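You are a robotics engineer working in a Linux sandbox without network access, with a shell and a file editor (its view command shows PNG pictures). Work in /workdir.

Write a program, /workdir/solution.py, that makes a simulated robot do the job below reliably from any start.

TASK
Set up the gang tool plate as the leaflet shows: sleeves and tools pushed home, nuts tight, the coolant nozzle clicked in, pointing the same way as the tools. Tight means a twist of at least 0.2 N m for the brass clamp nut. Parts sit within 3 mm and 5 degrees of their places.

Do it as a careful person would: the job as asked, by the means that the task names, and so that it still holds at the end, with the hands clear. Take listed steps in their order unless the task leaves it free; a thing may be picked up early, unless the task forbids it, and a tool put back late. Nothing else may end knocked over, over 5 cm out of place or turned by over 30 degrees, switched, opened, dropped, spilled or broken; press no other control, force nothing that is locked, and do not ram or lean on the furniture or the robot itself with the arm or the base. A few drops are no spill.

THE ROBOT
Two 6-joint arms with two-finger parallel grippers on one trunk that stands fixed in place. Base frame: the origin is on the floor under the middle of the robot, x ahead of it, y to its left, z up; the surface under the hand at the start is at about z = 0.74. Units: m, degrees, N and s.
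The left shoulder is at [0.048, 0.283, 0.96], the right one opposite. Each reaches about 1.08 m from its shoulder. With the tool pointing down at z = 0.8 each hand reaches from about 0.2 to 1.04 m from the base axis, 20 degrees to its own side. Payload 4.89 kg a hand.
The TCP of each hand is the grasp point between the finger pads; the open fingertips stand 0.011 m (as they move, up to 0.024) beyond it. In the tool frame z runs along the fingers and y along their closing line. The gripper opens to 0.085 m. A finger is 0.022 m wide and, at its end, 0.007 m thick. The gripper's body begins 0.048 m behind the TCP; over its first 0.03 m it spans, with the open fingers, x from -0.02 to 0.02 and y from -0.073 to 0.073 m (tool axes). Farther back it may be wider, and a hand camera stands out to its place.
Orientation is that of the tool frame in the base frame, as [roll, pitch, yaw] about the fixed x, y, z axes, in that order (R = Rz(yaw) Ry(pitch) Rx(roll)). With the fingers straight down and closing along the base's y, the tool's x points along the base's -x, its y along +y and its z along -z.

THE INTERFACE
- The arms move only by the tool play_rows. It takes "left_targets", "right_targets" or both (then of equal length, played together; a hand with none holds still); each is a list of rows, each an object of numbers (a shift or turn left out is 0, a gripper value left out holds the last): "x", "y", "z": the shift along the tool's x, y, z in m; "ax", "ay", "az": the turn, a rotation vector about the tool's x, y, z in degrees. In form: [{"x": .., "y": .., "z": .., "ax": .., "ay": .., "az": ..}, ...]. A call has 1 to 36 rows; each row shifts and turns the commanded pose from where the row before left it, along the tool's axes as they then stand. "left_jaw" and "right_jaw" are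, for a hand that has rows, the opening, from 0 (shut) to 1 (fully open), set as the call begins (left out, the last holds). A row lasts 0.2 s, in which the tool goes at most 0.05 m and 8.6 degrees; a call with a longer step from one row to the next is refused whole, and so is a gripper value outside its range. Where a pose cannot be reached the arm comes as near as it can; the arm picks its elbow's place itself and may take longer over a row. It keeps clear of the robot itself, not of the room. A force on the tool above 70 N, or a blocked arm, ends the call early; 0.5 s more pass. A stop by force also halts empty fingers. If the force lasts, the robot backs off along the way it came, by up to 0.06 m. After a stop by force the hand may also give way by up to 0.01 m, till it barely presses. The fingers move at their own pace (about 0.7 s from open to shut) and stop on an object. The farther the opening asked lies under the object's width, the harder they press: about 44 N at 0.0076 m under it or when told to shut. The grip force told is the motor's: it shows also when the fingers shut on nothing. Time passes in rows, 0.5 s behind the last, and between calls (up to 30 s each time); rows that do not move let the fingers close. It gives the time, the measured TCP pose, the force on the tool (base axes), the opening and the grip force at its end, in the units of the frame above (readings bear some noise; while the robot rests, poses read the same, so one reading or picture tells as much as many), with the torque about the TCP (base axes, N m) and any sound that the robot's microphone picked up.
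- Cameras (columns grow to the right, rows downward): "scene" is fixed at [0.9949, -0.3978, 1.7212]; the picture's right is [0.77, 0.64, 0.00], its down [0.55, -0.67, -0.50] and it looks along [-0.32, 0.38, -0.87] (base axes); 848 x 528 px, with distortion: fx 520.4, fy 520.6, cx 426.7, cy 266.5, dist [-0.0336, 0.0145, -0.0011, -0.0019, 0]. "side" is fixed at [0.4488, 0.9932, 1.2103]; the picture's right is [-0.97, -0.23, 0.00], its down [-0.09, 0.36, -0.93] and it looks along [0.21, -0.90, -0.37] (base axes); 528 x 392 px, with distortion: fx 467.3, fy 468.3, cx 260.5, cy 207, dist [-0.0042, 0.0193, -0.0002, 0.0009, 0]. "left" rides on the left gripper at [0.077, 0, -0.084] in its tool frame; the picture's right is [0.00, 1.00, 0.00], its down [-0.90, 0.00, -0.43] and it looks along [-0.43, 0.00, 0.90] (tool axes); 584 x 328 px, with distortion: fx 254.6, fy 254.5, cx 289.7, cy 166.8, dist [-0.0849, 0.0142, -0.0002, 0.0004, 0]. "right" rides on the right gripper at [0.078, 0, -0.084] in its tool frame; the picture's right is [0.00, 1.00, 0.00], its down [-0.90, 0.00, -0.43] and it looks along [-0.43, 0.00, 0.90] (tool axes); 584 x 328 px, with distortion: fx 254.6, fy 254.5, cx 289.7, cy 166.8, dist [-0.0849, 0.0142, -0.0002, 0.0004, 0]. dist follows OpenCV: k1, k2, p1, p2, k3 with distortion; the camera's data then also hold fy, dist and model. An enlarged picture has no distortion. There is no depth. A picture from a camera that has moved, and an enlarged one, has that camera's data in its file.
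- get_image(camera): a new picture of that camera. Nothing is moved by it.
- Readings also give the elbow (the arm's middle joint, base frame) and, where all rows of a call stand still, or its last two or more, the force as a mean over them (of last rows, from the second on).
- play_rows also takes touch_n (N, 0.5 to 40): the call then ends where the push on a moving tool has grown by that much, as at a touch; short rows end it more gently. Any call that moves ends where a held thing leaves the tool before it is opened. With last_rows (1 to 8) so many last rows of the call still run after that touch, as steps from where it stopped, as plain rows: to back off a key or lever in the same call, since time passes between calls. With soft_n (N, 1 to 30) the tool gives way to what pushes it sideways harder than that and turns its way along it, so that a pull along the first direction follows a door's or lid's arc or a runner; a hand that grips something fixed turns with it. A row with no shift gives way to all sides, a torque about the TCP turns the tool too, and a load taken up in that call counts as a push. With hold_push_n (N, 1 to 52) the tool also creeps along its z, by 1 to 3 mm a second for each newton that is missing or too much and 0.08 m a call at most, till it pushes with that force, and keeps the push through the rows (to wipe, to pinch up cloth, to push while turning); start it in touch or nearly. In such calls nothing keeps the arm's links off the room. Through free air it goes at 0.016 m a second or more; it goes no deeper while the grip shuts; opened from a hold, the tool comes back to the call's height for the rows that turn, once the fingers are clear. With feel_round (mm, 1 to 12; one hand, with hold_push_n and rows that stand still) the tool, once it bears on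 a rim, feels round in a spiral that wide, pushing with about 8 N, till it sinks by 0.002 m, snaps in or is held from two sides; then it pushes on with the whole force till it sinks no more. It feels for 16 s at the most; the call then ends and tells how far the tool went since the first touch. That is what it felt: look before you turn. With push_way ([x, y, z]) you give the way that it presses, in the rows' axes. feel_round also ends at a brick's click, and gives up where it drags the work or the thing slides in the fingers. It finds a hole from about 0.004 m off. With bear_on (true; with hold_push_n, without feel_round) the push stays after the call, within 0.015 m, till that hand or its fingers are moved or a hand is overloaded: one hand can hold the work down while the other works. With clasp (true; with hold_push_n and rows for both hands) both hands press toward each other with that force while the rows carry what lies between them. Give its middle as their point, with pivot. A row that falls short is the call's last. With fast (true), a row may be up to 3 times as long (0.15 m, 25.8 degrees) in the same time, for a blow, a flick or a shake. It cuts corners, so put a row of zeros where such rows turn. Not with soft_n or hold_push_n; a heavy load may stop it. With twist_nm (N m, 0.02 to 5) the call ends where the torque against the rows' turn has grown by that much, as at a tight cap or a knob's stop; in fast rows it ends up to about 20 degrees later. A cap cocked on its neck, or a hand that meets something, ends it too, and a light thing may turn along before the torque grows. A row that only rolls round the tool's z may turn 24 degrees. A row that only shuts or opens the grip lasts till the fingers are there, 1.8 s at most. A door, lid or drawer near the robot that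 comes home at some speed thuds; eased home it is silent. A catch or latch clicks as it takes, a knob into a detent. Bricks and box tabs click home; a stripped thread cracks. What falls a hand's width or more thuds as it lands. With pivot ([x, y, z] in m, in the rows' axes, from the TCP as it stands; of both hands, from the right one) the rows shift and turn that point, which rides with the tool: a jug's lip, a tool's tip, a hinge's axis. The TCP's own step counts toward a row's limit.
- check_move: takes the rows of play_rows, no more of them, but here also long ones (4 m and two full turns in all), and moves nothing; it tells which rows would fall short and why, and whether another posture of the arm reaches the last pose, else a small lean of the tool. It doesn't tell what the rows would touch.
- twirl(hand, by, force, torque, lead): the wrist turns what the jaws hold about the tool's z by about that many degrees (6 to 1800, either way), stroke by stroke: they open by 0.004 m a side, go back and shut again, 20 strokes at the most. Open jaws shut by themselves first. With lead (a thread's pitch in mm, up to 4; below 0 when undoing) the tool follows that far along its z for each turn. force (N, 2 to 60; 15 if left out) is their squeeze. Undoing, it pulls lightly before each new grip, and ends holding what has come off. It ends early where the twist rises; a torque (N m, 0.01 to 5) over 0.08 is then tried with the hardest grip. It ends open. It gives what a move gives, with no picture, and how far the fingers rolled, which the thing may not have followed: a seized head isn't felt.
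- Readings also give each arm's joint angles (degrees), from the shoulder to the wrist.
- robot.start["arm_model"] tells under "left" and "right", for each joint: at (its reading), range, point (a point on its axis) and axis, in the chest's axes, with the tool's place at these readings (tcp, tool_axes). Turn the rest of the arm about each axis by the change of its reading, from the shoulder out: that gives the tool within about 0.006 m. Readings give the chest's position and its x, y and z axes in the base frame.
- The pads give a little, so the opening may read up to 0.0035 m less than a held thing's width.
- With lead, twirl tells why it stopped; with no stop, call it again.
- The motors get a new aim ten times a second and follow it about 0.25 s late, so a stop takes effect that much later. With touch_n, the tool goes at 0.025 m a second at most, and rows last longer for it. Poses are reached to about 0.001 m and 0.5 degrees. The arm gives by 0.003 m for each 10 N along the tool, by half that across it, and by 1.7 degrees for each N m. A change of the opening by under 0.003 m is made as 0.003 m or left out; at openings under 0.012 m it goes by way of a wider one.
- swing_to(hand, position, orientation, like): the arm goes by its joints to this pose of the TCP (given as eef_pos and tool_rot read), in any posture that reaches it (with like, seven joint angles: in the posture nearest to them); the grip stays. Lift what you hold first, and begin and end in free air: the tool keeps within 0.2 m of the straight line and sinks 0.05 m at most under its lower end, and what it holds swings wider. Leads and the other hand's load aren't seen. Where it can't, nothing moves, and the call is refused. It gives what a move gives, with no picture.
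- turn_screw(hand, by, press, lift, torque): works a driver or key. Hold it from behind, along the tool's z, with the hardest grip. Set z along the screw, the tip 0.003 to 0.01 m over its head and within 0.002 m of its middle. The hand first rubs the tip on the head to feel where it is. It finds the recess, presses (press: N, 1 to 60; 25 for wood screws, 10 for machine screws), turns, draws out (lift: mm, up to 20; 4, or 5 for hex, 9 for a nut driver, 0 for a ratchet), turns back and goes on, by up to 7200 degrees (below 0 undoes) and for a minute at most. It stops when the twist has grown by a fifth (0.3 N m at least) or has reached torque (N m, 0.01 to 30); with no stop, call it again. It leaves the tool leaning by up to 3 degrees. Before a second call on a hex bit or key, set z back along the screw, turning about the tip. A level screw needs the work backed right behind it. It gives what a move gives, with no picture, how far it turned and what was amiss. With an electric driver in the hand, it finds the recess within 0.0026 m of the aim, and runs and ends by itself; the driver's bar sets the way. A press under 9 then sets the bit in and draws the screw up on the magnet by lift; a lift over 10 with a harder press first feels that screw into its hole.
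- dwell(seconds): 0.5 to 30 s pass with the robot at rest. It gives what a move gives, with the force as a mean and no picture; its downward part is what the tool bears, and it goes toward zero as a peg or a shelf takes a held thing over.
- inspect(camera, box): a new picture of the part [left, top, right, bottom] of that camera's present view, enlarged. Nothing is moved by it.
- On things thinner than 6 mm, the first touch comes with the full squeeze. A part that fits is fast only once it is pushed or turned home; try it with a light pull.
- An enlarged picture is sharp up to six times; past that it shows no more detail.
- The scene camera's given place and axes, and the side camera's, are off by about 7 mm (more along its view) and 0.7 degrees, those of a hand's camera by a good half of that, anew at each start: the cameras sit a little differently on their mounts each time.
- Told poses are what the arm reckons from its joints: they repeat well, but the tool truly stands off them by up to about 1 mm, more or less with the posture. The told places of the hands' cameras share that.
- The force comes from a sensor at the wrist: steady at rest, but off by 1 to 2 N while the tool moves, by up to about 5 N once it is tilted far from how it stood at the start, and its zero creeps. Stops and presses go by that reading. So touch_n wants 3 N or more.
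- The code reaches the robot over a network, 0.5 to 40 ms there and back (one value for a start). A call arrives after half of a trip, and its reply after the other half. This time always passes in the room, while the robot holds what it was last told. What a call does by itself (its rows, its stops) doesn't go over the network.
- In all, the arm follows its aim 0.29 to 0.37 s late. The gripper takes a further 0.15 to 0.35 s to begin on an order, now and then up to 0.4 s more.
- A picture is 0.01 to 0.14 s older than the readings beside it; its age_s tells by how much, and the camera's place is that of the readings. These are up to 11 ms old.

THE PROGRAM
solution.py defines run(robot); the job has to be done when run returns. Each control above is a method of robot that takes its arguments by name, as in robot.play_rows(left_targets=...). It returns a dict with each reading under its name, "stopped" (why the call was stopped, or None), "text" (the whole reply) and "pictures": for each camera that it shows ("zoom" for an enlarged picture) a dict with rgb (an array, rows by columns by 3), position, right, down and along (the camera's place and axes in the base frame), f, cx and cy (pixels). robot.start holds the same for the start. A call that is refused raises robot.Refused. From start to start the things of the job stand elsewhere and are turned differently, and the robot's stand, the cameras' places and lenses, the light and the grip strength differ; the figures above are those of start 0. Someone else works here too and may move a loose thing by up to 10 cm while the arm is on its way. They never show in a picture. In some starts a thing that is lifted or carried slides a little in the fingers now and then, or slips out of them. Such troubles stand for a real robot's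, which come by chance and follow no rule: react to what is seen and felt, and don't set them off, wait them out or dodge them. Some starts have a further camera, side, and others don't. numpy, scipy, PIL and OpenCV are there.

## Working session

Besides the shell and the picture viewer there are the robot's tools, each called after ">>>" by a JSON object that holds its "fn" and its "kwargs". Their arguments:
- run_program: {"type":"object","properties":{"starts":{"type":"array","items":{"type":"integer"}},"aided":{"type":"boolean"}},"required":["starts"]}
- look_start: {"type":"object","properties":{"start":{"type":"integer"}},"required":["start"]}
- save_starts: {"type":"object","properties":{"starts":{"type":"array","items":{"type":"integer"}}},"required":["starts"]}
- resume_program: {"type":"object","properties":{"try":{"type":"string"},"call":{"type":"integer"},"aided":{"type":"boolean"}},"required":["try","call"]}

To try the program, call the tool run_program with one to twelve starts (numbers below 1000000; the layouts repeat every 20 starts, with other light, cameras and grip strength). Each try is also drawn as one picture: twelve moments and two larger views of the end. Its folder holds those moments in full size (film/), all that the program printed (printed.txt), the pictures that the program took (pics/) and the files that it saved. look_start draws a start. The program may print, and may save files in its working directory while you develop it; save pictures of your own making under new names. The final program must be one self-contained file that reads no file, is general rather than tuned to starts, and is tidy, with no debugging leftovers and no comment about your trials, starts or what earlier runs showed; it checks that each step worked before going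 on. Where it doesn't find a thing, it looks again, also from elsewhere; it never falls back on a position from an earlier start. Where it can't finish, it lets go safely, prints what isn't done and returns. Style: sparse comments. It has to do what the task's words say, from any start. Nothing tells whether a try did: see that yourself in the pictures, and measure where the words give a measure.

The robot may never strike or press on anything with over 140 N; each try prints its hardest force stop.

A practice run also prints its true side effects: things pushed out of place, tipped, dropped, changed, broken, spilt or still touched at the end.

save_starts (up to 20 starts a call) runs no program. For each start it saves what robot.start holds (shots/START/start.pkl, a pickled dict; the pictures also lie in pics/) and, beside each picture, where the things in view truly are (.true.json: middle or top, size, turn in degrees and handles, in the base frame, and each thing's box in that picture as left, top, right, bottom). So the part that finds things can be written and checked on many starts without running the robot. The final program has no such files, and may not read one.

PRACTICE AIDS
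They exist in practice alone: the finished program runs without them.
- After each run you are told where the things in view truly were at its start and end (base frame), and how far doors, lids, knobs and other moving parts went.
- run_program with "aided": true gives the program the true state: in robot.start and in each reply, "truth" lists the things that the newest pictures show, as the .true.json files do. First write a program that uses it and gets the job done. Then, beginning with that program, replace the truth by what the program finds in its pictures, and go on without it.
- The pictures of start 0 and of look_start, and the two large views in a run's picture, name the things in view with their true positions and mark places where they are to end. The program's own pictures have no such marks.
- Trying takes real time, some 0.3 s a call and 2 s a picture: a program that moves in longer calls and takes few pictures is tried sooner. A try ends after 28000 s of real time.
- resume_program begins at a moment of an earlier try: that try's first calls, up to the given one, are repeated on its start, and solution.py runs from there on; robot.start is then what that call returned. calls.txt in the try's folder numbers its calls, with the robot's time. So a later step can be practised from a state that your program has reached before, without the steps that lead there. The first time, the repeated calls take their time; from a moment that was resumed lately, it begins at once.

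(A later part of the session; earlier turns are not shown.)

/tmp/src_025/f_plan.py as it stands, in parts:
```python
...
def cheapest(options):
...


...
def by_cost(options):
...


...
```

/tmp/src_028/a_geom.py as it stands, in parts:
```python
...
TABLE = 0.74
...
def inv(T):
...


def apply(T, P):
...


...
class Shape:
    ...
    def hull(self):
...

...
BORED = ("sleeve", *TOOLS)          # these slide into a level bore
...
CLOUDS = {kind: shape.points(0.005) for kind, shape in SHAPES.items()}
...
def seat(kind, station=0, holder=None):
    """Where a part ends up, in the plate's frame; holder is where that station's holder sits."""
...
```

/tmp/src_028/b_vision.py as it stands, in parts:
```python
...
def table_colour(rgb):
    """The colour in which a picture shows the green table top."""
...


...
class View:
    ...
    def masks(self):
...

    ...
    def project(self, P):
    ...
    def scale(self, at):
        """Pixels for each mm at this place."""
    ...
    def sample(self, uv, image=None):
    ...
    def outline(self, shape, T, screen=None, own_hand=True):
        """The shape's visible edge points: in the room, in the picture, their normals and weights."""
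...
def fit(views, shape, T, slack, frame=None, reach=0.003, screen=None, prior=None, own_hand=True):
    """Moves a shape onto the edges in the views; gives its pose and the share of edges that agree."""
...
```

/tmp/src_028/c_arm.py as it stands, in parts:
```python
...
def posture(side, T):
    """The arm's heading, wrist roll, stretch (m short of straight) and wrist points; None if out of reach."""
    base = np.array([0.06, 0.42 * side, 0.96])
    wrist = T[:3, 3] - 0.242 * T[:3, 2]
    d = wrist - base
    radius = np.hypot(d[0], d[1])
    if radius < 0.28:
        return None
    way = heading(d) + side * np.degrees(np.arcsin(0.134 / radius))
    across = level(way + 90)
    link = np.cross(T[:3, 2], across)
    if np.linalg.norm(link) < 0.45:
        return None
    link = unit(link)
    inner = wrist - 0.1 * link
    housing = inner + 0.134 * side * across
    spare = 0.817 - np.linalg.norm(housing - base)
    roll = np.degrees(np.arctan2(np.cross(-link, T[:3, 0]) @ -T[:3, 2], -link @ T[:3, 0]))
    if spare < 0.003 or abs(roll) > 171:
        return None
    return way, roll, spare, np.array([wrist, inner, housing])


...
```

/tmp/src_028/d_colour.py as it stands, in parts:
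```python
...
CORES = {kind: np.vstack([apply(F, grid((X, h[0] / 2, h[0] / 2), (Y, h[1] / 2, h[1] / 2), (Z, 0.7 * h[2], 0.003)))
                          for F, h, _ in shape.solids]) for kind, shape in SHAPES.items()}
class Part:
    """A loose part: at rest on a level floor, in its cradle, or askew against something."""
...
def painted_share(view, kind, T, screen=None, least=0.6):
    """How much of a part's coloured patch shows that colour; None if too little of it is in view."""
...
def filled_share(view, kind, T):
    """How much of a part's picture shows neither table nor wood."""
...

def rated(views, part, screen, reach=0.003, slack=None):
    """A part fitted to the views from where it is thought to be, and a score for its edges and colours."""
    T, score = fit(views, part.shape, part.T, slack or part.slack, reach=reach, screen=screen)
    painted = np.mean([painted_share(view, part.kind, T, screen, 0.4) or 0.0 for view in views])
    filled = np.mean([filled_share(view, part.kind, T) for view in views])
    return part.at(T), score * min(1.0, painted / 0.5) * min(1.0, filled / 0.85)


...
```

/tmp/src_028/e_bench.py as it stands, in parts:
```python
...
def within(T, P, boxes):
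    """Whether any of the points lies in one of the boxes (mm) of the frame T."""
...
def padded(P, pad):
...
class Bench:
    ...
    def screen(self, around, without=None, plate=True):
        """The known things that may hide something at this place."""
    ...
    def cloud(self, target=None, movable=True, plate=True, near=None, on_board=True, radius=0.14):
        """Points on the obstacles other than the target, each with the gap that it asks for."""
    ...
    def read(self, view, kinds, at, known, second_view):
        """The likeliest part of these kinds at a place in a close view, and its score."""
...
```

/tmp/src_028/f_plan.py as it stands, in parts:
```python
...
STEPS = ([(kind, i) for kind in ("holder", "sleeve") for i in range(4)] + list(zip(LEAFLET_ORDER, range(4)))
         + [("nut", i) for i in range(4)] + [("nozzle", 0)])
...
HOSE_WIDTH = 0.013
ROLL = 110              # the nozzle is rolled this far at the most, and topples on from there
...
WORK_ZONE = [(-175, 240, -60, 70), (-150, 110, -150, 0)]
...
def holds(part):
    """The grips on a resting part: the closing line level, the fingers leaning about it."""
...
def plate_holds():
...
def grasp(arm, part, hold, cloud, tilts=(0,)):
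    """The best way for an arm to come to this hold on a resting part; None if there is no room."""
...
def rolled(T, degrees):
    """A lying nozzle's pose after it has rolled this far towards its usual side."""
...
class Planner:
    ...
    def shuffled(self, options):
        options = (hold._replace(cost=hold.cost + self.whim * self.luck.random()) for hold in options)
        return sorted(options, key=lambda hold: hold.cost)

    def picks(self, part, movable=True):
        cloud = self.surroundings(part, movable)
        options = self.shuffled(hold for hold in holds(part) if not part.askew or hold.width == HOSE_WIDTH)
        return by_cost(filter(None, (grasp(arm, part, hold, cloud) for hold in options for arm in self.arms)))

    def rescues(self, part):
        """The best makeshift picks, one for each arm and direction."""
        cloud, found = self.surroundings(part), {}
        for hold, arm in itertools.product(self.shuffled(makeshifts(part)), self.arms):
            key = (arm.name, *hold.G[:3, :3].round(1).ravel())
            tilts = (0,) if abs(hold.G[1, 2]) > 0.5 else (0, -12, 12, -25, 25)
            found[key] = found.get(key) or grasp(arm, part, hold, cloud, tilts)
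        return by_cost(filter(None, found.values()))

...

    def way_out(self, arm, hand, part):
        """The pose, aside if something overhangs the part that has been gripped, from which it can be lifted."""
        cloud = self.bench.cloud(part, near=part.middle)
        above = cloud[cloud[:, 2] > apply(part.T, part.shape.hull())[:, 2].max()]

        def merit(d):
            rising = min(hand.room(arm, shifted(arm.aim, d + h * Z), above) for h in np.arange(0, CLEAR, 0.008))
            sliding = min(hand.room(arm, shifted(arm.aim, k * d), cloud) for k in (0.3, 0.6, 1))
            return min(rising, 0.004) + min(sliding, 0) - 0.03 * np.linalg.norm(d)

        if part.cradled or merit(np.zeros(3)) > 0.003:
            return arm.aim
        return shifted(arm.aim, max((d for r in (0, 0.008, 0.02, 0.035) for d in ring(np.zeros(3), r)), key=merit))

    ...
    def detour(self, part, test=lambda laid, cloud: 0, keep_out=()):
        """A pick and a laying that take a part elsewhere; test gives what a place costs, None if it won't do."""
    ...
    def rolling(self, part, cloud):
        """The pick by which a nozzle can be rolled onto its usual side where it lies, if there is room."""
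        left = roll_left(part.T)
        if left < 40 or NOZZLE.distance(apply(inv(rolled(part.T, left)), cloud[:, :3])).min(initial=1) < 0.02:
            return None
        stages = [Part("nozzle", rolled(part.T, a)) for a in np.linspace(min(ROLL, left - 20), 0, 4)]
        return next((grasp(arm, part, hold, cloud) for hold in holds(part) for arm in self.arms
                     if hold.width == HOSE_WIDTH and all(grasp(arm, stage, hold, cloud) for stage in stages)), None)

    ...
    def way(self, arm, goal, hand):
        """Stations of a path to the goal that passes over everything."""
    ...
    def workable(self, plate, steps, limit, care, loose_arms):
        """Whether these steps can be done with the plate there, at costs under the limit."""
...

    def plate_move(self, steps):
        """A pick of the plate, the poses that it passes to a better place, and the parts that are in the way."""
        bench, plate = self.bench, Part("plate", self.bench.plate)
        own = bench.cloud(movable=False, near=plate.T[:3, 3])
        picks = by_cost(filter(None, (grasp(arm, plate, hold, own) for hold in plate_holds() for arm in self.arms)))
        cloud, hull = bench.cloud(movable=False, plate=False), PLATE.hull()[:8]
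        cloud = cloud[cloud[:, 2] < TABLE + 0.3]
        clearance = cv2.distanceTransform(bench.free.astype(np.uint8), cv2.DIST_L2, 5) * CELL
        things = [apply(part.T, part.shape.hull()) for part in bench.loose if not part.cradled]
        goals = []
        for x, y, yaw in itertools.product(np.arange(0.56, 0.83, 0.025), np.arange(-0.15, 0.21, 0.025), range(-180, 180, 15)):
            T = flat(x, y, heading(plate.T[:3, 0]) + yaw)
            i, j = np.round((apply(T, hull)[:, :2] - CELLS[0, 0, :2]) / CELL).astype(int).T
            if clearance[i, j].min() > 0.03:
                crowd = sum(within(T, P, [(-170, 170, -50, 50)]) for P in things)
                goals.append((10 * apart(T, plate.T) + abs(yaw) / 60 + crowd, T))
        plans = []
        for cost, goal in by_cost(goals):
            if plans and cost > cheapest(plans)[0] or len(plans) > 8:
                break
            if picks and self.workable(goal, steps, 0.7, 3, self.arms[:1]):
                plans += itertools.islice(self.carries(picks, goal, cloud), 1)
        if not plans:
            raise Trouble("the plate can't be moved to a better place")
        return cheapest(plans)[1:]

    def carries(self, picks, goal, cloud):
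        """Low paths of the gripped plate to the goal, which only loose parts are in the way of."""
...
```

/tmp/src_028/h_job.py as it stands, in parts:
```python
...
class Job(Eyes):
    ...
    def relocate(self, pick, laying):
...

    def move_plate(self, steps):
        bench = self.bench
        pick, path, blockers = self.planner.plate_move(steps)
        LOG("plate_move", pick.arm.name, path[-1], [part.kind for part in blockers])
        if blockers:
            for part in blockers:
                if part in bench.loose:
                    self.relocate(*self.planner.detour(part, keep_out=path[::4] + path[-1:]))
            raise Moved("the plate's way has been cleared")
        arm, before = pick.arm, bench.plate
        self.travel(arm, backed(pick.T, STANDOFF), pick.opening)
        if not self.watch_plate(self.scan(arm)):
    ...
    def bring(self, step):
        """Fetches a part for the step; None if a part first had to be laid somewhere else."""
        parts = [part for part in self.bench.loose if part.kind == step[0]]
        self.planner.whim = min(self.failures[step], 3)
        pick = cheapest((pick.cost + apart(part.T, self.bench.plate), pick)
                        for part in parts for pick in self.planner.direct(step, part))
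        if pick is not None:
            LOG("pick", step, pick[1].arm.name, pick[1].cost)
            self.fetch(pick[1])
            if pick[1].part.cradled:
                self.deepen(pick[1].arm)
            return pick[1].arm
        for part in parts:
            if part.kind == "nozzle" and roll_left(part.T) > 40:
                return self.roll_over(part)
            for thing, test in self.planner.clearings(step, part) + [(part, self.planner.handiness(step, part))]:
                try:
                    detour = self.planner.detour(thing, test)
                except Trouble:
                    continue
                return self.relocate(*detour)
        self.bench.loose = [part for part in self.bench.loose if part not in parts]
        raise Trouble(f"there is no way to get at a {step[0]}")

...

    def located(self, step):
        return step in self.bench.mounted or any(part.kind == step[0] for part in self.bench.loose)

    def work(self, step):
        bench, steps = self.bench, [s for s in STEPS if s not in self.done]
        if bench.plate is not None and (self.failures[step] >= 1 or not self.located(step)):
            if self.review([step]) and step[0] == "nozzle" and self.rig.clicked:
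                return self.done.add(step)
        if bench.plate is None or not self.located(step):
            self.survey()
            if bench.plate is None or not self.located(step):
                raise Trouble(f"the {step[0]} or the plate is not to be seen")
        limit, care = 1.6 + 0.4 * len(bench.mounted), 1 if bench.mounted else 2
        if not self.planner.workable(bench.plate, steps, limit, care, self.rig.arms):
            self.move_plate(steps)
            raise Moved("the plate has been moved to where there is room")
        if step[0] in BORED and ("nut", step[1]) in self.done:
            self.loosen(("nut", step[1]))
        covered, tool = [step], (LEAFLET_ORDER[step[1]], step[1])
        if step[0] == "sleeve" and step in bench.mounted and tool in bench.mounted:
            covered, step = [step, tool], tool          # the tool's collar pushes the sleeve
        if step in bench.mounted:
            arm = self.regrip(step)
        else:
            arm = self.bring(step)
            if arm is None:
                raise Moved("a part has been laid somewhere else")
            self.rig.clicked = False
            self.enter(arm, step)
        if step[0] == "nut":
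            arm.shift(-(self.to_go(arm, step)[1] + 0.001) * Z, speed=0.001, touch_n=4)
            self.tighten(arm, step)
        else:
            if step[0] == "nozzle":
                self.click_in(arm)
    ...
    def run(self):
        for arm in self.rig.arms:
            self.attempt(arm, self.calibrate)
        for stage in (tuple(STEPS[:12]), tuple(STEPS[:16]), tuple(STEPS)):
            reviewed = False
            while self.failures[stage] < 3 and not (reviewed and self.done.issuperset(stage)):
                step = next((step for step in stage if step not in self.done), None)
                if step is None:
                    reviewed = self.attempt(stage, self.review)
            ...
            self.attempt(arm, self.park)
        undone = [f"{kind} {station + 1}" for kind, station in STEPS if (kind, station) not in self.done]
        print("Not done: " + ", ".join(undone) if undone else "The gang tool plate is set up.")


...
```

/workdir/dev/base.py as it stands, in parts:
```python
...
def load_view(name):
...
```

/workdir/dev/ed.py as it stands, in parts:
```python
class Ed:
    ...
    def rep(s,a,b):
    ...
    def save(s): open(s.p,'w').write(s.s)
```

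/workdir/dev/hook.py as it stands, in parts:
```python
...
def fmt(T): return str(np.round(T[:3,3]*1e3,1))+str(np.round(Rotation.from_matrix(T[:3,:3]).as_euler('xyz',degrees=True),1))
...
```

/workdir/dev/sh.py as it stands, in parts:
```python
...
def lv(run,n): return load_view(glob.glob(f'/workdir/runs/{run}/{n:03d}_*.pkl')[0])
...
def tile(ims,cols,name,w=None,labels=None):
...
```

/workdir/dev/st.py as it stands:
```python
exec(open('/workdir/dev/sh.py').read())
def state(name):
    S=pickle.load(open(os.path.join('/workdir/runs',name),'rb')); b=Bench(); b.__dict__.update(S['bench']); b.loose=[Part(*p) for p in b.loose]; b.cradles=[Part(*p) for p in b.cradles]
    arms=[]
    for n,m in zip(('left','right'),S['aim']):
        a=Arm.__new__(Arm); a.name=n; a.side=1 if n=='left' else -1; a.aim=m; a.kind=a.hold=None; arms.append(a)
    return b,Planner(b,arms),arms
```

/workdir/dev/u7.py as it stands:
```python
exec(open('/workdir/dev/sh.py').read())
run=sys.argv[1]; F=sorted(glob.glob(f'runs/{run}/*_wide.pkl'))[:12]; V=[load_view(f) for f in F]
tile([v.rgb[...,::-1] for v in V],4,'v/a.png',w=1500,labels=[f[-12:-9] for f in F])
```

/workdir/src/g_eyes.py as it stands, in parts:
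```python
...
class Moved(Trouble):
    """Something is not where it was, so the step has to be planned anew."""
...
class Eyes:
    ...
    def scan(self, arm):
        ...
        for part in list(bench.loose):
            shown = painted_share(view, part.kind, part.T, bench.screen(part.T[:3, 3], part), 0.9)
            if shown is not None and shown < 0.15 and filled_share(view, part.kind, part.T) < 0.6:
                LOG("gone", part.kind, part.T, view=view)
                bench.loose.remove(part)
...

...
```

```bash
cd /workdir && sed -n 215,378p src/a_geom.py
```

```text
    def corners(self):
        """For each solid, points whose hull encloses it."""
        ring = np.array([level(a) * 1.04 + s * Z for a in range(0, 360, 30) for s in (-1, 1)])
        cube = np.array(list(itertools.product((-1, 1), repeat=3)))
        return [apply(F, (ring if is_round else cube) * half) for F, half, is_round in self.solids]

    def hull(self):
        return np.vstack(self.corners())

    def points(self, step=0.007):
        """Points all over the surface."""
        cloud = []
        for F, half, is_round in self.solids:
            axes = [np.linspace(-1, 1, int(np.ceil(2 * h / step)) + 1) for h in half]
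            G = np.stack(np.meshgrid(*axes), -1).reshape(-1, 3)
            G = G[abs(G).max(1) > 0.999]
            if is_round:
                G[:, :2] *= (abs(G[:, :2]).max(1) / (np.linalg.norm(G[:, :2], axis=1) + 1e-9))[:, None]
            cloud.append(apply(F, G * half))
        return np.vstack(cloud)


# Plate: x runs from T1 to the nozzle's port, the tools point along -y.
STUDS = [(-103 + 66 * i, -9) for i in range(4)]
PORT = (135, 12, 16)
PLATE = Shape().box((0, 0, 8), (310, 70, 16), 1.1, step=3).rim(PORT, Z, 8.4, 0.4, hole=True)
for _x, _y in STUDS:
    PLATE.rod((_x, _y, 16), (_x, _y, 69.5), 5.8).rim((_x, _y, 70.5), Z, 3.9).rod((_x, 11, 16), (_x, 11, 25), 5.8)

STUD_HOLE = (14, -9)
BORE = (-7, -20, 22)
HOLDER = Shape().box((0, 0, 20), (46, 40, 40), 0.8)
HOLDER.rim((*STUD_HOLE, 40), Z, 7.0, 0.5, hole=True).rim((*STUD_HOLE, 0), -Z, 7.0, 0.5, hole=True)
HOLDER.rim((14, 11, 0), -Z, 7.0, 0.5, hole=True)
HOLDER.rim(BORE, -Y, 16.2, 0.5, hole=True).rim((-7, 20, 22), Y, 16.2, 0.5, hole=True)

# Sleeves and tools: the origin is at the shoulder, z is the way that they are pushed in.
SLEEVE = Shape().rod((0, 0, -12), (0, 0, 0), 24, (1.0, 1.0)).rod((0, 0, 0), (0, 0, 34), 15.8, (None, 1.2))
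SLEEVE.rim((0, 0, -12), -Z, 10.0, 0.4, hole=True)


def tool_shape(*working_end):
    shape = Shape().rod((0, 0, -14), (0, 0, 0), 20, (1.0, 1.0)).rod((0, 0, 0), (0, 0, 30), 9.9, (None, 1.2))
    for start, end, d1, d2 in working_end:
        shape.rod((0, 0, -start), (0, 0, -end), d1, end_diameter=d2)
    return shape


TOOLS = {
    "red": tool_shape((14, 42, 8, 8), (42, 50, 14, 14)),
    "yellow": tool_shape((14, 36, 8, 8), (36, 42, 8, 3), (42, 47, 3, 3)),
    "blue": tool_shape((14, 67, 8, 8)),
    "green": tool_shape((14, 36, 8, 8), (36, 41, 15, 15), (41, 49, 15, 2)),
}
END_FOR_END = pose((0, 0, -0.014), turn(X, 180))
LEAFLET_ORDER = ("red", "yellow", "blue", "green")
BORED = ("sleeve", *TOOLS)          # these slide into a level bore

NUT = Shape().rod((0, 0, 5), (0, 0, 16), 24.8, (0.6, 1.0)).rod((0, 0, 0), (0, 0, 5), 14, (0.6, None))
NUT.rim((0, 0, 16), Z, 6.4, 0.8, hole=True).rim((0, 0, 0), -Z, 6.4, 0.8, hole=True)

# Nozzle: the origin is under the brass body, z is up the body, the jet points along x.
JET = (49.2, 0, 74.6)
NOZZLE = Shape().rod((0, 0, 0), (0, 0, 30), 20, (0.6, 1.5)).rod((0, 0, 0), (0, 0, -9), 7.9, (None, 1.2))
NOZZLE.rod((0, 0, 30), (0, 0, 46), 9.6).rod((34, 0, 77.2), JET, 12.2, (None, 0.3), 4)
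for _a, _b in (((0, 46), (3.5, 65)), ((3.5, 65), (13.5, 76)), ((13.5, 76), (34, 78))):
    NOZZLE.rod((_a[0], 0, _a[1]), (_b[0], 0, _b[1]), 13, outline=False)

SHAPES = {"plate": PLATE, "holder": HOLDER, "sleeve": SLEEVE, "nut": NUT, "nozzle": NOZZLE, **TOOLS}
CLOUDS = {kind: shape.points(0.005) for kind, shape in SHAPES.items()}
FINE_CLOUDS = {kind: shape.points(0.002) for kind, shape in SHAPES.items()}

# Easel: the origin is the middle of the leaflet's lower edge, x points behind it.
LEAFLET = Shape().box((75, 0, 148.5), (150, 426, 297))
for _a, _b, _n in (((213, 0), (213, 297), Y), ((-213, 0), (-213, 297), -Y),
                   ((-213, 0), (213, 0), -Z), ((-213, 297), (213, 297), Z)):
    LEAFLET.line((0, *_a), (0, *_b), -X, _n, step=6)
EASEL = Shape().add(LEAFLET, pose(R=turn(Y, 26)))


def seat(kind, station=0, holder=None):
    """Where a part ends up, in the plate's frame; holder is where that station's holder sits."""
    if kind == "nozzle":
        return pose(np.array(PORT) * MM, turn(Z, -90))
    x, y = STUDS[station]
    if kind == "nut":
        return pose(np.array([x, y, 56]) * MM)
    if holder is None or kind == "holder":
        holder = pose(np.array([x - STUD_HOLE[0], y - STUD_HOLE[1], 16]) * MM)
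    if kind == "holder":
        return holder
    sleeve = holder @ pose(np.array(BORE) * MM, turn(X, -90) @ turn(Z, 90))
    return sleeve if kind == "sleeve" else sleeve @ pose((0, 0, -0.012))


def lying(height, dip=0.0):
    return pose((0, 0, height), turn(Y, 90 + dip))


# The ways in which a part can lie on a level support, the usual one first.
RESTS = {
    "holder": [pose((0, 0, h), R) @ pose((0, 0, -0.02)) for R, h in (
        (np.eye(3), 0.02), (turn(X, 90), 0.02), (turn(X, -90), 0.02),
        (turn(Y, 90), 0.023), (turn(Y, -90), 0.023), (turn(Y, 180), 0.02))],
    "nut": [pose(), lying(0.0124), pose((0, 0, 0.016), turn(Y, 180))],
    "sleeve": [lying(0.0119, 6.9), pose((0, 0, 0.012)), pose((0, 0, 0.034), turn(Y, 180))],
    "nozzle": [lying(height, dip) @ pose(R=turn(Z, roll))
               for height, dip, roll in ((0.01, 0, 82), (0.01, 0, -82), (0.0156, 11.6, 180))],
    **{colour: [lying(0.01)] for colour in TOOLS},
}
CRADLE = lying(0.03)
BOARD = 0.01


def cradle_cloud(*posts):
    """Points on the posts of a cradle, in the frame of the part that lies in it."""
    shape = Shape()
    for x, d in posts:
        shape.box((x, 0, 20 - d / 4), (6, d + 7, 20 - d / 2))
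        for side in (-1, 1):
            shape.box((x, side * (d / 2 + 2), 30 - 0.3 * d), (6, 3, 0.4 * d))
    return apply(inv(CRADLE), shape.points(0.004))


POSTS = {"sleeve": cradle_cloud((-6, 24), (26, 16)), **dict.fromkeys(TOOLS, cradle_cloud((-29, 8), (-7, 20), (22.5, 10)))}


# ---------------------------------------------------------------- the hand's shape

OPEN = 0.085


def fingertip(width):
    """How far the fingertips stand beyond the TCP at this opening."""
    return 0.011 + np.sqrt(0.0575 ** 2 - (width / 2 - 0.0055) ** 2) - 0.044


def finger_shape(width):
    w, tip = width / MM / 2, fingertip(width) / MM
    shape = Shape()
    for s in (-1, 1):
        shape.box((0, s * (w + 3.5), tip - 20), (22, 7, 36)).box((0, s * (w + 3.5), tip - 2), (15, 7, 4))
        shape.box((0, s * (w + 10), tip - 23), (16, 7, 34))
        shape.box((0, s * (w + 17), tip - 49), (28, 34, 22))
    return shape


def hand_shape(width):
    shape = finger_shape(width).box((0, 0, -66), (40, 146, 36)).box((-45, 0, -106), (26, 40, 50))
    return shape.rod((0, 0, -78), (0, 0, -200), 86).box((80, 0, -102), (44, 34, 44))


def pad_shape(width):
    """The finger pads' edges, for finding the camera's place on the hand."""
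    w, tip = width / MM / 2, fingertip(width) / MM
    shape = Shape()
    for s in (-1, 1):
        y0, y1 = s * w, s * (w + 6.6)
        shape.line((-11, y0, tip - 7), (-11, y0, tip - 34), -X, -s * Y, step=1)
        shape.line((-5, y0, tip), (5, y0, tip), Z, -s * Y, step=1)
        shape.line((11, y1, tip - 7), (11, y1, tip - 30), X, s * Y, step=1)
        shape.line((11, y0 + s, tip), (11, y1 - s, tip), X, Z, 5.0, step=0.5)
        shape.line((11, y0 + 2.5 * s, tip - 37.5), (11, y1 - s, tip - 37.5), X, -Z, step=0.4)
    return shape
```

```bash
cd /workdir && export OMP_NUM_THREADS=1 && python - <<'E'
exec(open('/workdir/dev/ed.py').read())
Ed('c_arm.py').rep("if spare < 0.003 or abs(roll) > 171:","if spare < 0.003 or abs(roll) > 171 or -side * way > 56:").save()
e=Ed('f_plan.py')
e.rep('''        options = (hold._replace(cost=hold.cost + self.whim * self.luck.random()) for hold in options)
        return sorted(options, key=lambda hold: hold.cost)''','''        options = (option._replace(cost=option.cost + self.whim * self.luck.random()) for option in options if option)
        return sorted(options, key=lambda option: option.cost)''')
e.rep('''        options = self.shuffled(hold for hold in holds(part) if not part.askew or hold.width == HOSE_WIDTH)
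        return by_cost(filter(None, (grasp(arm, part, hold, cloud) for hold in options for arm in self.arms)))''',
'''        return self.shuffled(grasp(arm, part, hold, cloud) for hold in holds(part) for arm in self.arms
                             if not part.askew or hold.width == HOSE_WIDTH)''')
e.rep("        return by_cost(filter(None, found.values()))","        return self.shuffled(found.values())")
e.rep('''        stages = [Part("nozzle", rolled(part.T, a)) for a in np.linspace(min(ROLL, left - 20), 0, 4)]
        return next((grasp(arm, part, hold, cloud) for hold in holds(part) for arm in self.arms
                     if hold.width == HOSE_WIDTH and all(grasp(arm, stage, hold, cloud) for stage in stages)), None)''',
'''        stages = [Part("nozzle", rolled(part.T, min(ROLL, left - 20) * k / 3)) for k in (3, 2, 1)]
        picks = self.shuffled(grasp(arm, part, hold, cloud) for hold in holds(part) for arm in self.arms
                              if hold.width == HOSE_WIDTH)
        return next((pick for pick in picks if all(grasp(pick.arm, stage, pick.hold, cloud) for stage in stages)), None)''')
e.save()
E
./mk.sh; . dev/S.sh; S 028_start93 620 720 | grep -v "^... c[0-9]* \(identify\|plate\|measure\)" | head -30
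cat > /tmp/t93.py <<'E'
exec(open('/workdir/dev/st.py').read())
import time
b,p,arms=state('028_start93/state_672.pkl')
print(fmt(b.plate),[k for k in b.mounted])
for q in b.loose: print(q.kind,fmt(inv(b.plate)@q.T))
plate=Part('plate',b.plate)
own=b.cloud(movable=False,near=plate.T[:3,3])
picks=by_cost(filter(None,(grasp(a,plate,h,own) for h in plate_holds() for a in arms)))
for k in picks: print(k.cost,k.arm.name,fmt(inv(k.hold.G)))
E
python /tmp/t93.py
```

```text
2651 solution.py
 c624 twirl s rolled: 25.0 / strokes: 2 / stopped: the twist at the wrist rose to the torque asked for [744.8 17.6 825.4][-179.9 0 -
 c628 pick nut2 left 0.0152
153 c634 near nut 0.962 [0.6 0 -0.2][0 -0.2 0]
 c641 closed nut 0.025 [0.4 0 -0.2][0 0.3 0]
154 c645 held nut 0.928 [-0.1 -0.3 -0.1][-0.1 0 0]
  pokes 0.3,0.7:6.3
 c653 twirl s rolled: 720.0 / strokes: 6 [680.9 3.1 828.9][-179.3 1 163.3] 0.0374
 c657 twirl s rolled: 720.0 / strokes: 6 [680.4 3 827.3][179.8 0.6 163.5] 0.0374
 c664 twirl s rolled: 720.0 / strokes: 6 [680.9 2.7 825.6][179.3 -0.3 164] 0.0374
 c668 twirl s rolled: 25.0 / strokes: 2 / stopped: the twist at the wrist rose to the torque asked for [680.7 2.9 825.3][-180 -0.4 -
 c672 trouble nut3 there is no way to get at a nut
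 c677 trouble nut3 there is no way to get at a nut
170 c705 survey {} [710 0.9 740][0 0 -167.1] [1006.7 105.8 740][0 0 -1.2] [962.2 -709.5 740][0 0 -1.9]
 c707 trouble nut3 there is no way to get at a nut
[711.4   0.3 740. ][   0.     0.  -167.2] [('holder', 0), ('holder', 1), ('holder', 2), ('holder', 3), ('sleeve', 0), ('sleeve', 1), ('sleeve', 2), ('sleeve', 3), ('red', 0), ('yellow', 1), ('blue', 2), ('green', 3), ('nut', 0), ('nut', 1), ('nut', 2)]
nozzle [-356.9 -307.4   10. ][ 89.8   8.1 -29.9]
2.5162733982557643 right [-25.    0.   27.4][180.   0.   0.]
2.5576106716198046 left [-25.    0.   27.4][180.   0.   0.]
2.7423893283804954 left [-25.    0.   27.4][-180.    0.  180.]
3.1149098358685956 right [-28.4   0.   28.7][180. -12.   0.]
3.1170831097610288 right [-21.6   0.   28.7][180.  12.   0.]
3.1531250414710335 left [-28.4   0.   28.7][180. -12.   0.]
3.1605327424028338 left [-21.6   0.   28.7][180.  12.   0.]
3.339467257597482 left [-21.6  -0.   28.7][-180.  -12.  180.]
3.3468749585292477 left [-28.4   0.   28.7][-180.   12.  180.]
3.593165043598394 right [-25.    0.   27.4][-180.    0.  180.]
4.172922255966405 right [-21.6  -0.   28.7][-180.  -12.  180.]
```

```bash
cd /workdir && export OMP_NUM_THREADS=1 && python - <<'E'
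exec(open('/workdir/dev/ed.py').read())
e=Ed('f_plan.py')
e.rep('''    def way_out(self, arm, hand, part):''','''    def shut_in(self, part, plate):
        """Whether the tools, once they are all on a plate that lies there, keep the fingers off a loose part."""
        if part.cradled or not within(plate, apply(part.T, part.shape.hull()), WORK_ZONE):
            return False
        things = [("plate", plate)] + [(step[0], plate @ seat(*step)) for step in STEPS[:12]]
        cloud = np.vstack([padded(apply(T, CLOUDS[kind]), 0.003) for kind, T in things]
                          + [self.bench.cloud(part, False, False, part.middle)])
        return not any(grasp(arm, part, hold, cloud) for hold in holds(part) for arm in self.arms)

    def way_out(self, arm, hand, part):''')
e.rep('''    def plate_move(self, steps):
        """A pick of the plate, the poses that it passes to a better place, and the parts that are in the way."""
''','''    def plate_move(self, steps, trapped):
        """A pick of the plate, the poses that it passes to a better place, and the parts that are in the way."""
''')
e.rep('''        cloud = cloud[cloud[:, 2] < TABLE + 0.3]
''','''        cloud = np.vstack([cloud[cloud[:, 2] < TABLE + 0.3]] + [padded(apply(p.T, CLOUDS[p.kind]), 0.0) for p in trapped])
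''')
e.rep('''            if picks and self.workable(goal, steps, 0.7, 3, self.arms[:1]):
                plans += itertools.islice(self.carries(picks, goal, cloud), 1)
''','''            freeing = not any(self.shut_in(part, goal) for part in trapped)
            if picks and freeing and self.workable(goal, steps, 0.7, 3, self.arms[:1]):
                plans += itertools.islice(self.carries(picks, goal, cloud), 1)
''')
e.rep('''        return cheapest(plans)[1:]

    def carries''','''        _, pick, path, blockers = cheapest(plans)
        return pick, path, [part for part in blockers if part not in trapped]

    def carries''')
e.save()
e=Ed('h_job.py')
e.rep('''    def move_plate(self, steps):
        bench = self.bench
        pick, path, blockers = self.planner.plate_move(steps)
''','''    def move_plate(self, trapped=()):
        """Carries the plate to where the remaining steps can be done, and off the parts that it has trapped."""
        bench = self.bench
        pick, path, blockers = self.planner.plate_move(self.remaining(), trapped)
''')
e.rep('''        self.planner.whim = min(self.failures[step], 3)
''','''        self.planner.whim = min(self.failures[step], 3)
        for part in self.bench.loose if step[0] in BORED and self.failures[step] < 1 else []:
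            if part not in parts and self.planner.shut_in(part, self.bench.plate):
                return self.relocate(*self.planner.detour(part))
''')
e.rep('''        self.bench.loose = [part for part in self.bench.loose if part not in parts]
''','''        trapped = [part for part in parts if part.floor == TABLE and self.planner.shut_in(part, self.bench.plate)]
        if trapped and self.failures[step] >= 1:
            return self.move_plate(trapped[:1])
        self.bench.loose = [part for part in self.bench.loose if part not in parts]
''')
e.rep('''    def located(self, step):''','''    def remaining(self):
        return [step for step in STEPS if step not in self.done]

    def located(self, step):''')
e.rep('''        bench, steps = self.bench, [s for s in STEPS if s not in self.done]
''','''        bench = self.bench
''')
e.rep('''self.planner.workable(bench.plate, steps, limit, care, self.rig.arms):
            self.move_plate(steps)''','''self.planner.workable(bench.plate, self.remaining(), limit, care, self.rig.arms):
            self.move_plate()''')
e.rep('''for kind, station in STEPS if (kind, station) not in self.done]''','''for kind, station in self.remaining()]''')
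e.rep('None if a part first had to be laid somewhere else.','None if something first had to be laid somewhere else.')
e.rep('raise Moved("a part has been laid somewhere else")','raise Moved("something has been laid somewhere else")')
e.save()
E
./mk.sh
cat > /tmp/t93.py <<'E'
exec(open('/workdir/dev/st.py').read())
import time
for n in (242,311,628):
    b,p,arms=state('028_start93/state_%d.pkl'%n)
    print(n,len(b.mounted))
    for q in b.loose:
        t=time.time(); s=p.shut_in(q,b.plate)
        if not q.cradled: print(q.kind,fmt(inv(b.plate)@q.T),s,round(time.time()-t,2))
nut=[q for q in b.loose if p.shut_in(q,b.plate)]
b,p,arms=state('028_start93/state_672.pkl')
b.loose+=nut
t=time.time()
pick,path,bl=p.plate_move(STEPS[15:],nut)
print(pick.arm.name,fmt(inv(b.plate)@path[-1]),len(path),bl,time.time()-t)
E
python /tmp/t93.py; sed -n 668,680p runs/028_start93/calls.txt | cut -c1-120
```

```text
2672 solution.py
242 5
nut [  19.  -419.1   -0.1][  0.   -0.  167.8] False 0.0
nozzle [-354.1 -309.2   10. ][ 89.8   8.1 -29.3] False 0.0
nut [ -63.9 -296.1   -0.1][  0.   -0.  167.8] False 0.0
nut [-92.8 -58.   -0.1][  0.1   0.  167.8] True 1.07
nut [-231.  -189.6   -0.1][  0.   -0.  167.8] False 0.0
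311 6
nut [  15.8 -420.2   -0.1][  0.   -0.  167.3] False 0.0
nozzle [-356.4 -307.4   10. ][ 89.8   8.1 -29.7] False 0.0
nut [ -66.1 -296.6   -0.1][  0.   -0.  167.3] False 0.0
nut [-93.1 -58.3  -0.1][  0.1   0.  167.3] True 1.08
nut [-232.3 -188.8   -0.1][  0.   -0.  167.3] False 0.0
628 14
nut [  15.5 -420.8   -0.1][  0.   -0.  167.3] False 0.0
nozzle [-356.6 -307.7   10. ][ 89.8   8.1 -29.8] False 0.0
nut [-93.2 -58.8  -0.1][  0.1   0.  167.3] True 1.11
right [ 1.4 -0.   0. ][  0.   0. -15.] 4 [] 27.528796911239624
668 1632.5 s twirl
669 1632.5 s inspect
670 1634.8 s play_rows
671 1635.9 s play_rows
672 1635.9 s inspect
673 1667.4 s play_rows
674 1667.4 s get_image
675 1667.5 s inspect
676 1671.0 s play_rows
677 1671.1 s inspect
678 1703.8 s play_rows
679 1703.8 s get_image
680 1703.8 s inspect
```

```bash
cd /workdir && export OMP_NUM_THREADS=1 && cat dev/sh.py | head -40; cat > /tmp/tg.py <<'E'
exec(open('/workdir/dev/sh.py').read())
import glob
for f in sorted(glob.glob('/workdir/runs/02[4-8]*/*_gone.pkl')):
    v=load_view(f); kind,T=v.extra['args'][:2]
    part=Part(kind,T)
    s=fit([v],part.shape,T,(3,3,1,1,1,3),reach=0.003)[1]
    print(f[14:-9],kind,np.round(T[:3,3]*1e3),round(s,2),round(filled_share(v,kind,T),2),end=' | ')
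E
python /tmp/tg.py
```

```text
exec(open('/workdir/dev/base.py').read())
def lv(run,n): return load_view(glob.glob(f'/workdir/runs/{run}/{n:03d}_*.pkl')[0])
def crop(v,at,r=30,k=5,items=()):
    im=overlay(v,items,k=k); uv=v.project(at)[0]; x,y=int(uv[0]*k),int(uv[1]*k); R=r*k
    im=cv2.copyMakeBorder(im,R,R,R,R,0); return im[max(0,y):max(0,y)+2*R,max(0,x):max(0,x)+2*R]
def tile(ims,cols,name,w=None,labels=None):
    H=max(i.shape[0] for i in ims); W=max(i.shape[1] for i in ims); out=[]
    for j,i in enumerate(ims):
        i=cv2.copyMakeBorder(i,0,H-i.shape[0],0,W-i.shape[1],0).copy()
        if labels: cv2.putText(i,str(labels[j]),(4,16),0,0.55,(0,255,255),2)
        out.append(i)
    while len(out)%cols: out.append(np.zeros_like(out[0]))
    im=np.vstack([np.hstack(out[i:i+cols]) for i in range(0,len(out),cols)])
    if w: im=cv2.resize(im,(w,int(im.shape[0]*w/im.shape[1])),interpolation=cv2.INTER_AREA)
    cv2.imwrite(name,im)
def hsv(v):
    rgb=v.smooth+1; ratio = rgb / rgb[..., 1:2]
    green = (ratio[..., 0] < 0.94) & (ratio[..., 0] > 0.68) & (abs(ratio[..., 2] - 0.9) < 0.1) & (rgb[..., 1] > 70)
    table = np.median(rgb[green], axis=0) if green.mean() > 0.03 else np.array([108.0, 128.0, 114.0])
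    return cv2.cvtColor((rgb * (np.array([0.84, 1.0, 0.89]) / table)).astype(np.float32),cv2.COLOR_RGB2HSV)
025_start41/133 nut [572. 458. 740.] 0.78 0.31 | 025_start41/258 nut [572. 457. 740.] 0.85 0.25 | 025_start41/308 nut [572. 457. 740.] 0.82 0.25 | 025_start41/357 nut [572. 458. 740.] 0.86 0.26 | 025_start41/407 nut [572. 458. 740.] 0.81 0.27 | 025_start41/439 nut [572. 458. 740.] 0.83 0.31 | 025_start43/038 holder [552. 237. 740.] 0.01 0.03 | 025_start54/068 sleeve [ 772. -173.  752.] 0.46 0.26 | 025_start57/093 red [ 556. -280.  770.] 0.2 0.02 | 026_start60/125 nut [607. -57. 740.] 0.0 0.0 | 026_start60/204 nozzle [554. 337. 750.] 0.21 0.17 | 026_start69/032 holder [593.  93. 739.] 0.01 0.12 | 026_start74/033 holder [474.  87. 740.] 0.07 0.09 | 028_start95/079 sleeve [ 773. -158.  752.] 0.64 0.1 | 028_start95/093 sleeve [ 773. -158.  752.] 0.61 0.25 | 028_start95/120 sleeve [ 773. -158.  752.] 0.67 0.12 | 028_start95/134 sleeve [ 773. -158.  752.] 0.74 0.15 | 028_start95/150 sleeve [ 773. -158.  752.] 0.64 0.07 | 028_start95/164 sleeve [ 773. -158.  752.] 0.65 0.2 | 028_start95/182 sleeve [ 773. -158.  752.] 0.76 0.12 | 028_start95/196 sleeve [ 773. -158.  752.] 0.71 0.21 | 028_start95/212 sleeve [ 773. -158.  752.] 0.63 0.1 | 028_start95/226 sleeve [ 773. -158.  752.] 0.73 0.21 | 028_start95/244 sleeve [ 773. -158.  752.] 0.79 0.09 | 028_start95/258 sleeve [ 773. -158.  752.] 0.64 0.2 | 028_start95/276 sleeve [ 775. -160.  752.] 0.75 0.25 | 028_start95/290 sleeve [ 773. -158.  752.] 0.67 0.19 | 028_start95/308 sleeve [ 774. -158.  752.] 0.76 0.09 | 028_start95/322 sleeve [ 773. -158.  752.] 0.68 0.25 | 028_start95/338 sleeve [ 774. -158.  752.] 0.71 0.12 | 028_start95/352 sleeve [ 772. -158.  752.] 0.72 0.14 | 028_start95/370 sleeve [ 773. -158.  752.] 0.68 0.05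 | 028_start95/384 sleeve [ 773. -158.  752.] 0.74 0.23 | 028_start95/402 sleeve [ 773. -158.  752.] 0.73 0.07 | 028_start95/416 sleeve [ 773. -158.  752.] 0.65 0.24 | 028_start95/434 sleeve [ 774. -158.  752.] 0.74 0.07 | 028_start95/448 sleeve [ 773. -158.  752.] 0.71 0.15 | 028_start95/464 sleeve [ 774. -158.  752.] 0.81 0.06 | 028_start95/478 sleeve [ 773. -158.  752.] 0.72 0.19 | 028_start95/496 sleeve [ 773. -158.  752.] 0.69 0.09 | 028_start95/510 sleeve [ 773. -158.  752.] 0.73 0.15 | 
```

```bash
cd /workdir && export OMP_NUM_THREADS=1 && . dev/S.sh; S 025_start41 | grep -B1 " gone " | head -12; S 028_start95 | grep -B1 " gone " | grep identify | cut -c1-130| head -8; S 025_start54 | grep -B1 " gone "; cat > /tmp/tg2.py <<'E'
exec(open('/workdir/dev/sh.py').read())
ims=[]
for r,n in (('025_start41',133),('028_start95',79),('025_start54',68)):
    w=lv(r,n); z=lv(r,n-1); kind,T=w.extra['args'][:2]
    for v in (w,z):
        s=v.scale(T[:3,3]); rr=int(45*s)
        uv=v.project(T[:3,3])[0].astype(int)
        m=np.zeros(v.rgb.shape,np.uint8); m[v.masks['wood']]=(0,128,255); m[v.masks['gold']]=(0,255,255); m[v.masks['bronze']]=(0,0,255); m[v.masks['table']]=(0,128,0)
        for im in (v.rgb[...,::-1],m):
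            im=cv2.copyMakeBorder(np.ascontiguousarray(im),rr,rr,rr,rr,0)[uv[1]:uv[1]+2*rr,uv[0]:uv[0]+2*rr]
            ims.append(cv2.resize(im,(200,200),interpolation=cv2.INTER_CUBIC))
        H=cv2.cvtColor(((v.smooth+1)*(np.array([0.84,1,0.89])/table_colour(v.smooth+1))).astype(np.float32),cv2.COLOR_RGB2HSV)
        P=v.project(apply(T,CORES[kind])); print(r,kind,np.percentile(v.sample(P,H),(20,50,80),axis=0).T.round(2).tolist(),round(painted_share(v,kind,T),2),table_colour(v.smooth+1))
tile(ims,4,'/workdir/v/a.png')
E
python /tmp/tg2.py
```

```text
132 c442 measure sleeve3 0.354 0 [0 0 -5.8][0 0 0]
133 c445 gone nut [572.2 457.8 739.9][0 0 0]
--
257 c691 measure sleeve3 0.373 0 [0 0 -5.7][0.1 0 0]
258 c694 gone nut [572.1 457.4 739.9][0 0 0]
--
307 c789 measure sleeve3 0.365 0 [0 0 -5.7][0 0 0]
308 c792 gone nut [572.1 457.4 739.9][0 0 0]
--
356 c883 measure sleeve3 0.348 0 [0 0.1 -5.7][0 0 0]
357 c886 gone nut [572.1 457.7 739.9][0 0 0]
--
078 c367 identify ['sleeve'] [0.766 -0.167 0.755] sleeve[773.4 -157.9 751.8][-179.9 83 11.1]0.74 0.904
092 c396 identify ['sleeve'] [0.763 -0.163 0.755] sleeve[772.7 -157.7 752][-179.9 82.9 11]0.74 0.87
119 c468 identify ['sleeve'] [0.766 -0.166 0.755] sleeve[773.4 -157.6 751.8][-179.9 83.2 11.2]0.74 0.878
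133 c498 identify ['sleeve'] [0.765 -0.163 0.755] sleeve[773 -157.7 751.9][180 84.3 12.2]0.74 0.88
149 c527 identify ['sleeve'] [0.766 -0.168 0.755] sleeve[773.3 -157.8 751.8][-179.9 83.3 11.2]0.74 0.871
163 c556 identify ['sleeve'] [0.764 -0.163 0.755] sleeve[773.2 -157.7 751.9][180 84.2 12.1]0.74 0.866
181 c587 identify ['sleeve'] [0.765 -0.167 0.755] sleeve[773.4 -158.1 751.8][-179.9 83.2 11.2]0.74 0.897
195 c616 identify ['sleeve'] [0.763 -0.165 0.755] sleeve[772.8 -157.6 751.8][180 84.2 12.1]0.74 0.837
067 c269 identify ['sleeve'] [0.776 -0.177 0.755] sleeve[772 -173 751.8][-179.7 85.9 -165.5]0.74 0.604
068 c273 gone sleeve [772 -173 751.8][-179.7 85.9 -165.5]
025_start41 nut [[43.22, 45.02, 45.57], [0.56, 0.57, 0.67], [0.95, 1.55, 1.62]] 0.14 [128.87561 154.80754 140.01007]Traceback (most recent call last):
  File "/tmp/tg2.py", line 11, in <module>
    ims.append(cv2.resize(im,(200,200),interpolation=cv2.INTER_CUBIC))
               ~~~~~~~~~~^^^^^^^^^^^^^^^^^^^^^^^^^^^^^^^^^^^^^^^^^^^^
cv2.error: OpenCV(4.12.0) /io/opencv/modules/imgproc/src/resize.cpp:4208: error: (-215:Assertion failed) !ssize.empty() in function 'resize'
```

View /workdir/v/a.png

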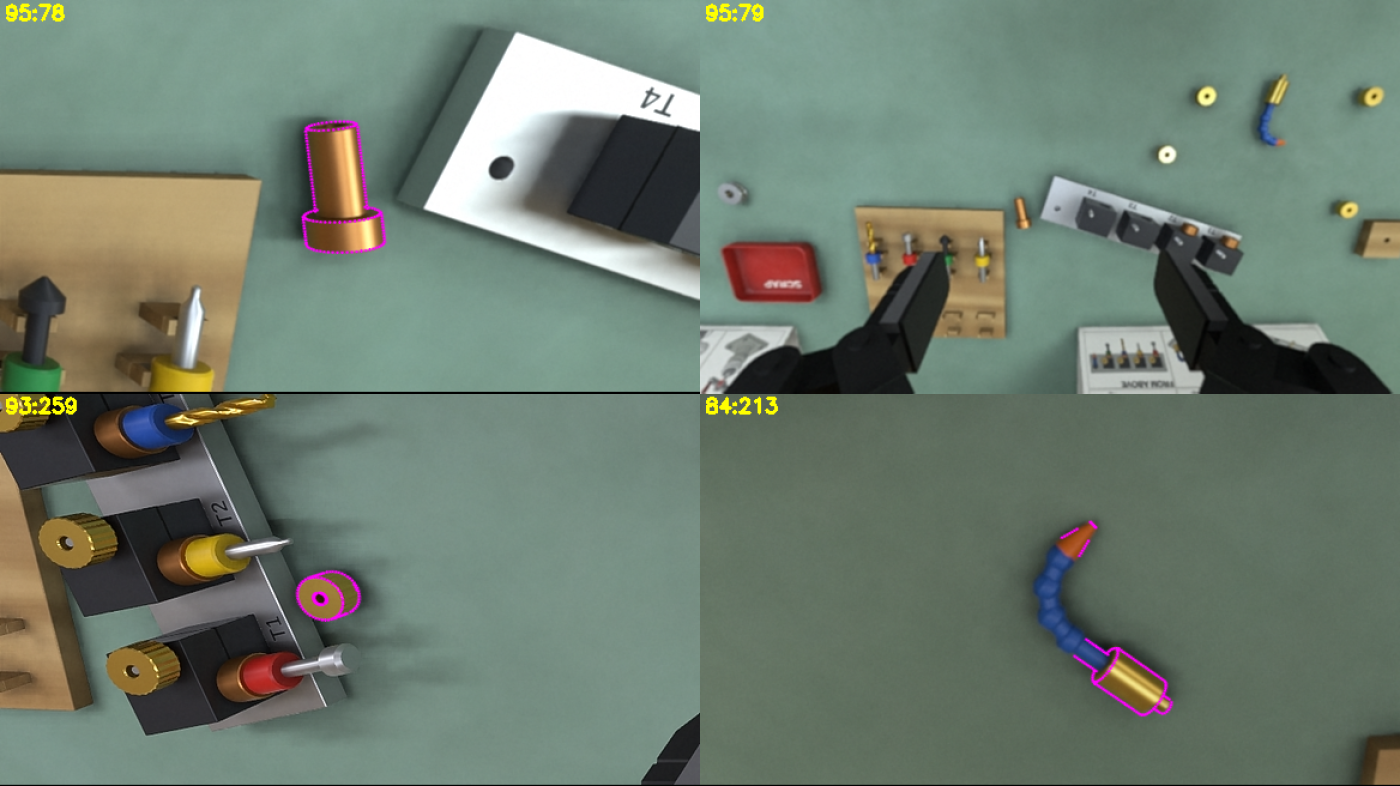

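```bash
cd /workdir && export OMP_NUM_THREADS=1 && cat > /tmp/tg3.py <<'E'
exec(open('/workdir/dev/sh.py').read())
import random
random.seed(0)
rows={}
for d in sorted(glob.glob('/workdir/runs/02[568]_*')):
    out=[]
    for f in sorted(glob.glob(d+'/*_wide.pkl'))[:12:2]:
        v=load_view(f); s=v.smooth+1
        H=cv2.cvtColor((s*(np.array([0.84,1,0.89])/table_colour(s))).astype(np.float32),cv2.COLOR_RGB2HSV)
        warm=(H[...,0]>12)&(H[...,0]<66)&(H[...,1]>.25)&(H[...,2]>.3)
        n,lab,st,_=cv2.connectedComponentsWithStats(warm.astype(np.uint8))
        for k in range(1,n):
            if st[k,4]>1500: out.append(np.r_[np.median(H[lab==k],axis=0),np.percentile(H[lab==k][:,1],90)])
    o=np.array(out); print(d[14:].replace('_start',':'),'h',o[:,0].min().round(),o[:,0].max().round(),'s',o[:,1].min().round(2),o[:,1].max().round(2),o[:,3].max().round(2),end=' | ')
print()
for r,n in (('025_start41',133),('028_start95',79),('025_start54',68)):
    v=lv(r,n); kind,T=v.extra['args'][:2]
    H=cv2.cvtColor(((v.smooth+1)*(np.array([0.84,1,0.89])/table_colour(v.smooth+1))).astype(np.float32),cv2.COLOR_RGB2HSV)
    P=v.project(apply(T,CORES[kind])); print(r,kind,np.percentile(v.sample(P,H),(20,50,80),axis=0).T.round(2).tolist())
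E
python /tmp/tg3.py
```

```text
025:41 h 24.0 39.0 s 0.41 0.76 0.78 | 025:42 h 34.0 39.0 s 0.41 0.5 0.69 | 025:43 h 23.0 39.0 s 0.44 0.77 0.88 | 025:46 h 24.0 39.0 s 0.42 0.76 0.79 | 025:48 h 32.0 39.0 s 0.43 0.53 0.64 | 025:50 h 34.0 39.0 s 0.43 0.51 0.62 | 025:52 h 34.0 38.0 s 0.43 0.51 0.57 | 025:53 h 24.0 39.0 s 0.42 0.78 0.88 | 025:54 h 24.0 41.0 s 0.41 0.75 0.85 | 025:55 h 23.0 38.0 s 0.44 0.78 0.85 | 025:56 h 33.0 40.0 s 0.43 0.51 0.55 | 025:57 h 23.0 38.0 s 0.44 0.77 0.84 | 026:41 h 24.0 39.0 s 0.41 0.76 0.78 | 026:56 h 33.0 40.0 s 0.43 0.51 0.55 | 026:60 h 24.0 39.0 s 0.41 0.79 0.84 | 026:62 h 33.0 38.0 s 0.42 0.49 0.67 | 026:64 h 34.0 39.0 s 0.43 0.51 0.61 | 026:65 h 23.0 41.0 s 0.44 0.78 0.87 | 026:67 h 24.0 39.0 s 0.43 0.78 0.85 | 026:69 h 24.0 38.0 s 0.43 0.78 0.83 | 026:71 h 25.0 39.0 s 0.41 0.76 0.82 | 026:74 h 23.0 38.0 s 0.42 0.76 0.82 | 026:78 h 24.0 38.0 s 0.43 0.77 0.8 | 026:79 h 23.0 38.0 s 0.44 0.75 0.81 | 028:80 h 23.0 38.0 s 0.43 0.77 0.81 | 028:83 h 23.0 38.0 s 0.42 0.77 0.88 | 028:84 h 33.0 39.0 s 0.44 0.53 0.61 | 028:86 h 24.0 38.0 s 0.43 0.78 0.82 | 028:88 h 32.0 38.0 s 0.42 0.52 0.68 | 028:89 h 23.0 39.0 s 0.43 0.75 0.8 | 028:90 h 33.0 39.0 s 0.43 0.51 0.59 | 028:92 h 33.0 39.0 s 0.42 0.52 0.6 | 028:93 h 24.0 38.0 s 0.43 0.77 0.87 | 028:95 h 23.0 40.0 s 0.43 0.77 0.87 | 028:96 h 34.0 40.0 s 0.43 0.52 0.57 | 028:97 h 24.0 39.0 s 0.44 0.78 0.88 | 
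025_start41 nut [[43.22, 45.02, 45.57], [0.56, 0.57, 0.67], [0.95, 1.55, 1.62]]
028_start95 sleeve [[28.59, 29.55, 30.87], [0.55, 0.56, 0.59], [1.08, 1.19, 1.56]]
025_start54 sleeve [[31.66, 34.68, 75.47], [0.18, 0.53, 0.58], [0.66, 0.8, 1.19]]
```

```bash
cd /workdir && export OMP_NUM_THREADS=1 && python - <<'E'
exec(open('/workdir/dev/ed.py').read())
e=Ed('g_eyes.py')
e.rep('''            shown = painted_share(view, part.kind, part.T, bench.screen(part.T[:3, 3], part), 0.9)
            if shown is not None and shown < 0.15 and filled_share(view, part.kind, part.T) < 0.6:
''','''            if gone(view, part, bench.screen(part.T[:3, 3], part)):
''').save()
e=Ed('d_colour.py')
e.rep('''def rated(views''','''def gone(view, part, screen):
    """Whether a part's place is in view and shows neither its colour nor its outline."""
    painted = painted_share(view, part.kind, part.T, screen, 0.9)
    return (painted is not None and painted < 0.15 and filled_share(view, part.kind, part.T) < 0.6
            and fit([view], part.shape, part.T, (3, 3, 1, 1, 1, 3), reach=0.003, screen=screen)[1] < 0.35)


def rated(views''').save()
E
./mk.sh; (python dev/mock.py 13 5 0.003 0.01 > /tmp/m1.txt 2>&1 &  python dev/mock.py 4 6 0.003 0.01 > /tmp/m2.txt 2>&1; wait); tail -n 4 /tmp/m1.txt /tmp/m2.txt | cut -c1-400
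```

```text
2678 solution.py
==> /tmp/m1.txt <==
The gang tool plate is set up.
calls 688 t 1180.4000000000112 real 206 fail {'hol0': 1.3, 'hol1': 1, 'stage': 0.5, 'noz0': 0.6}
layout 13 on 17 {}

==> /tmp/m2.txt <==
The gang tool plate is set up.
calls 654 t 1127.000000000007 real 208 fail {'hol2': 0.3, 'red0': 1.3, 'stage': 0.5}
layout 4 on 17 {}
```

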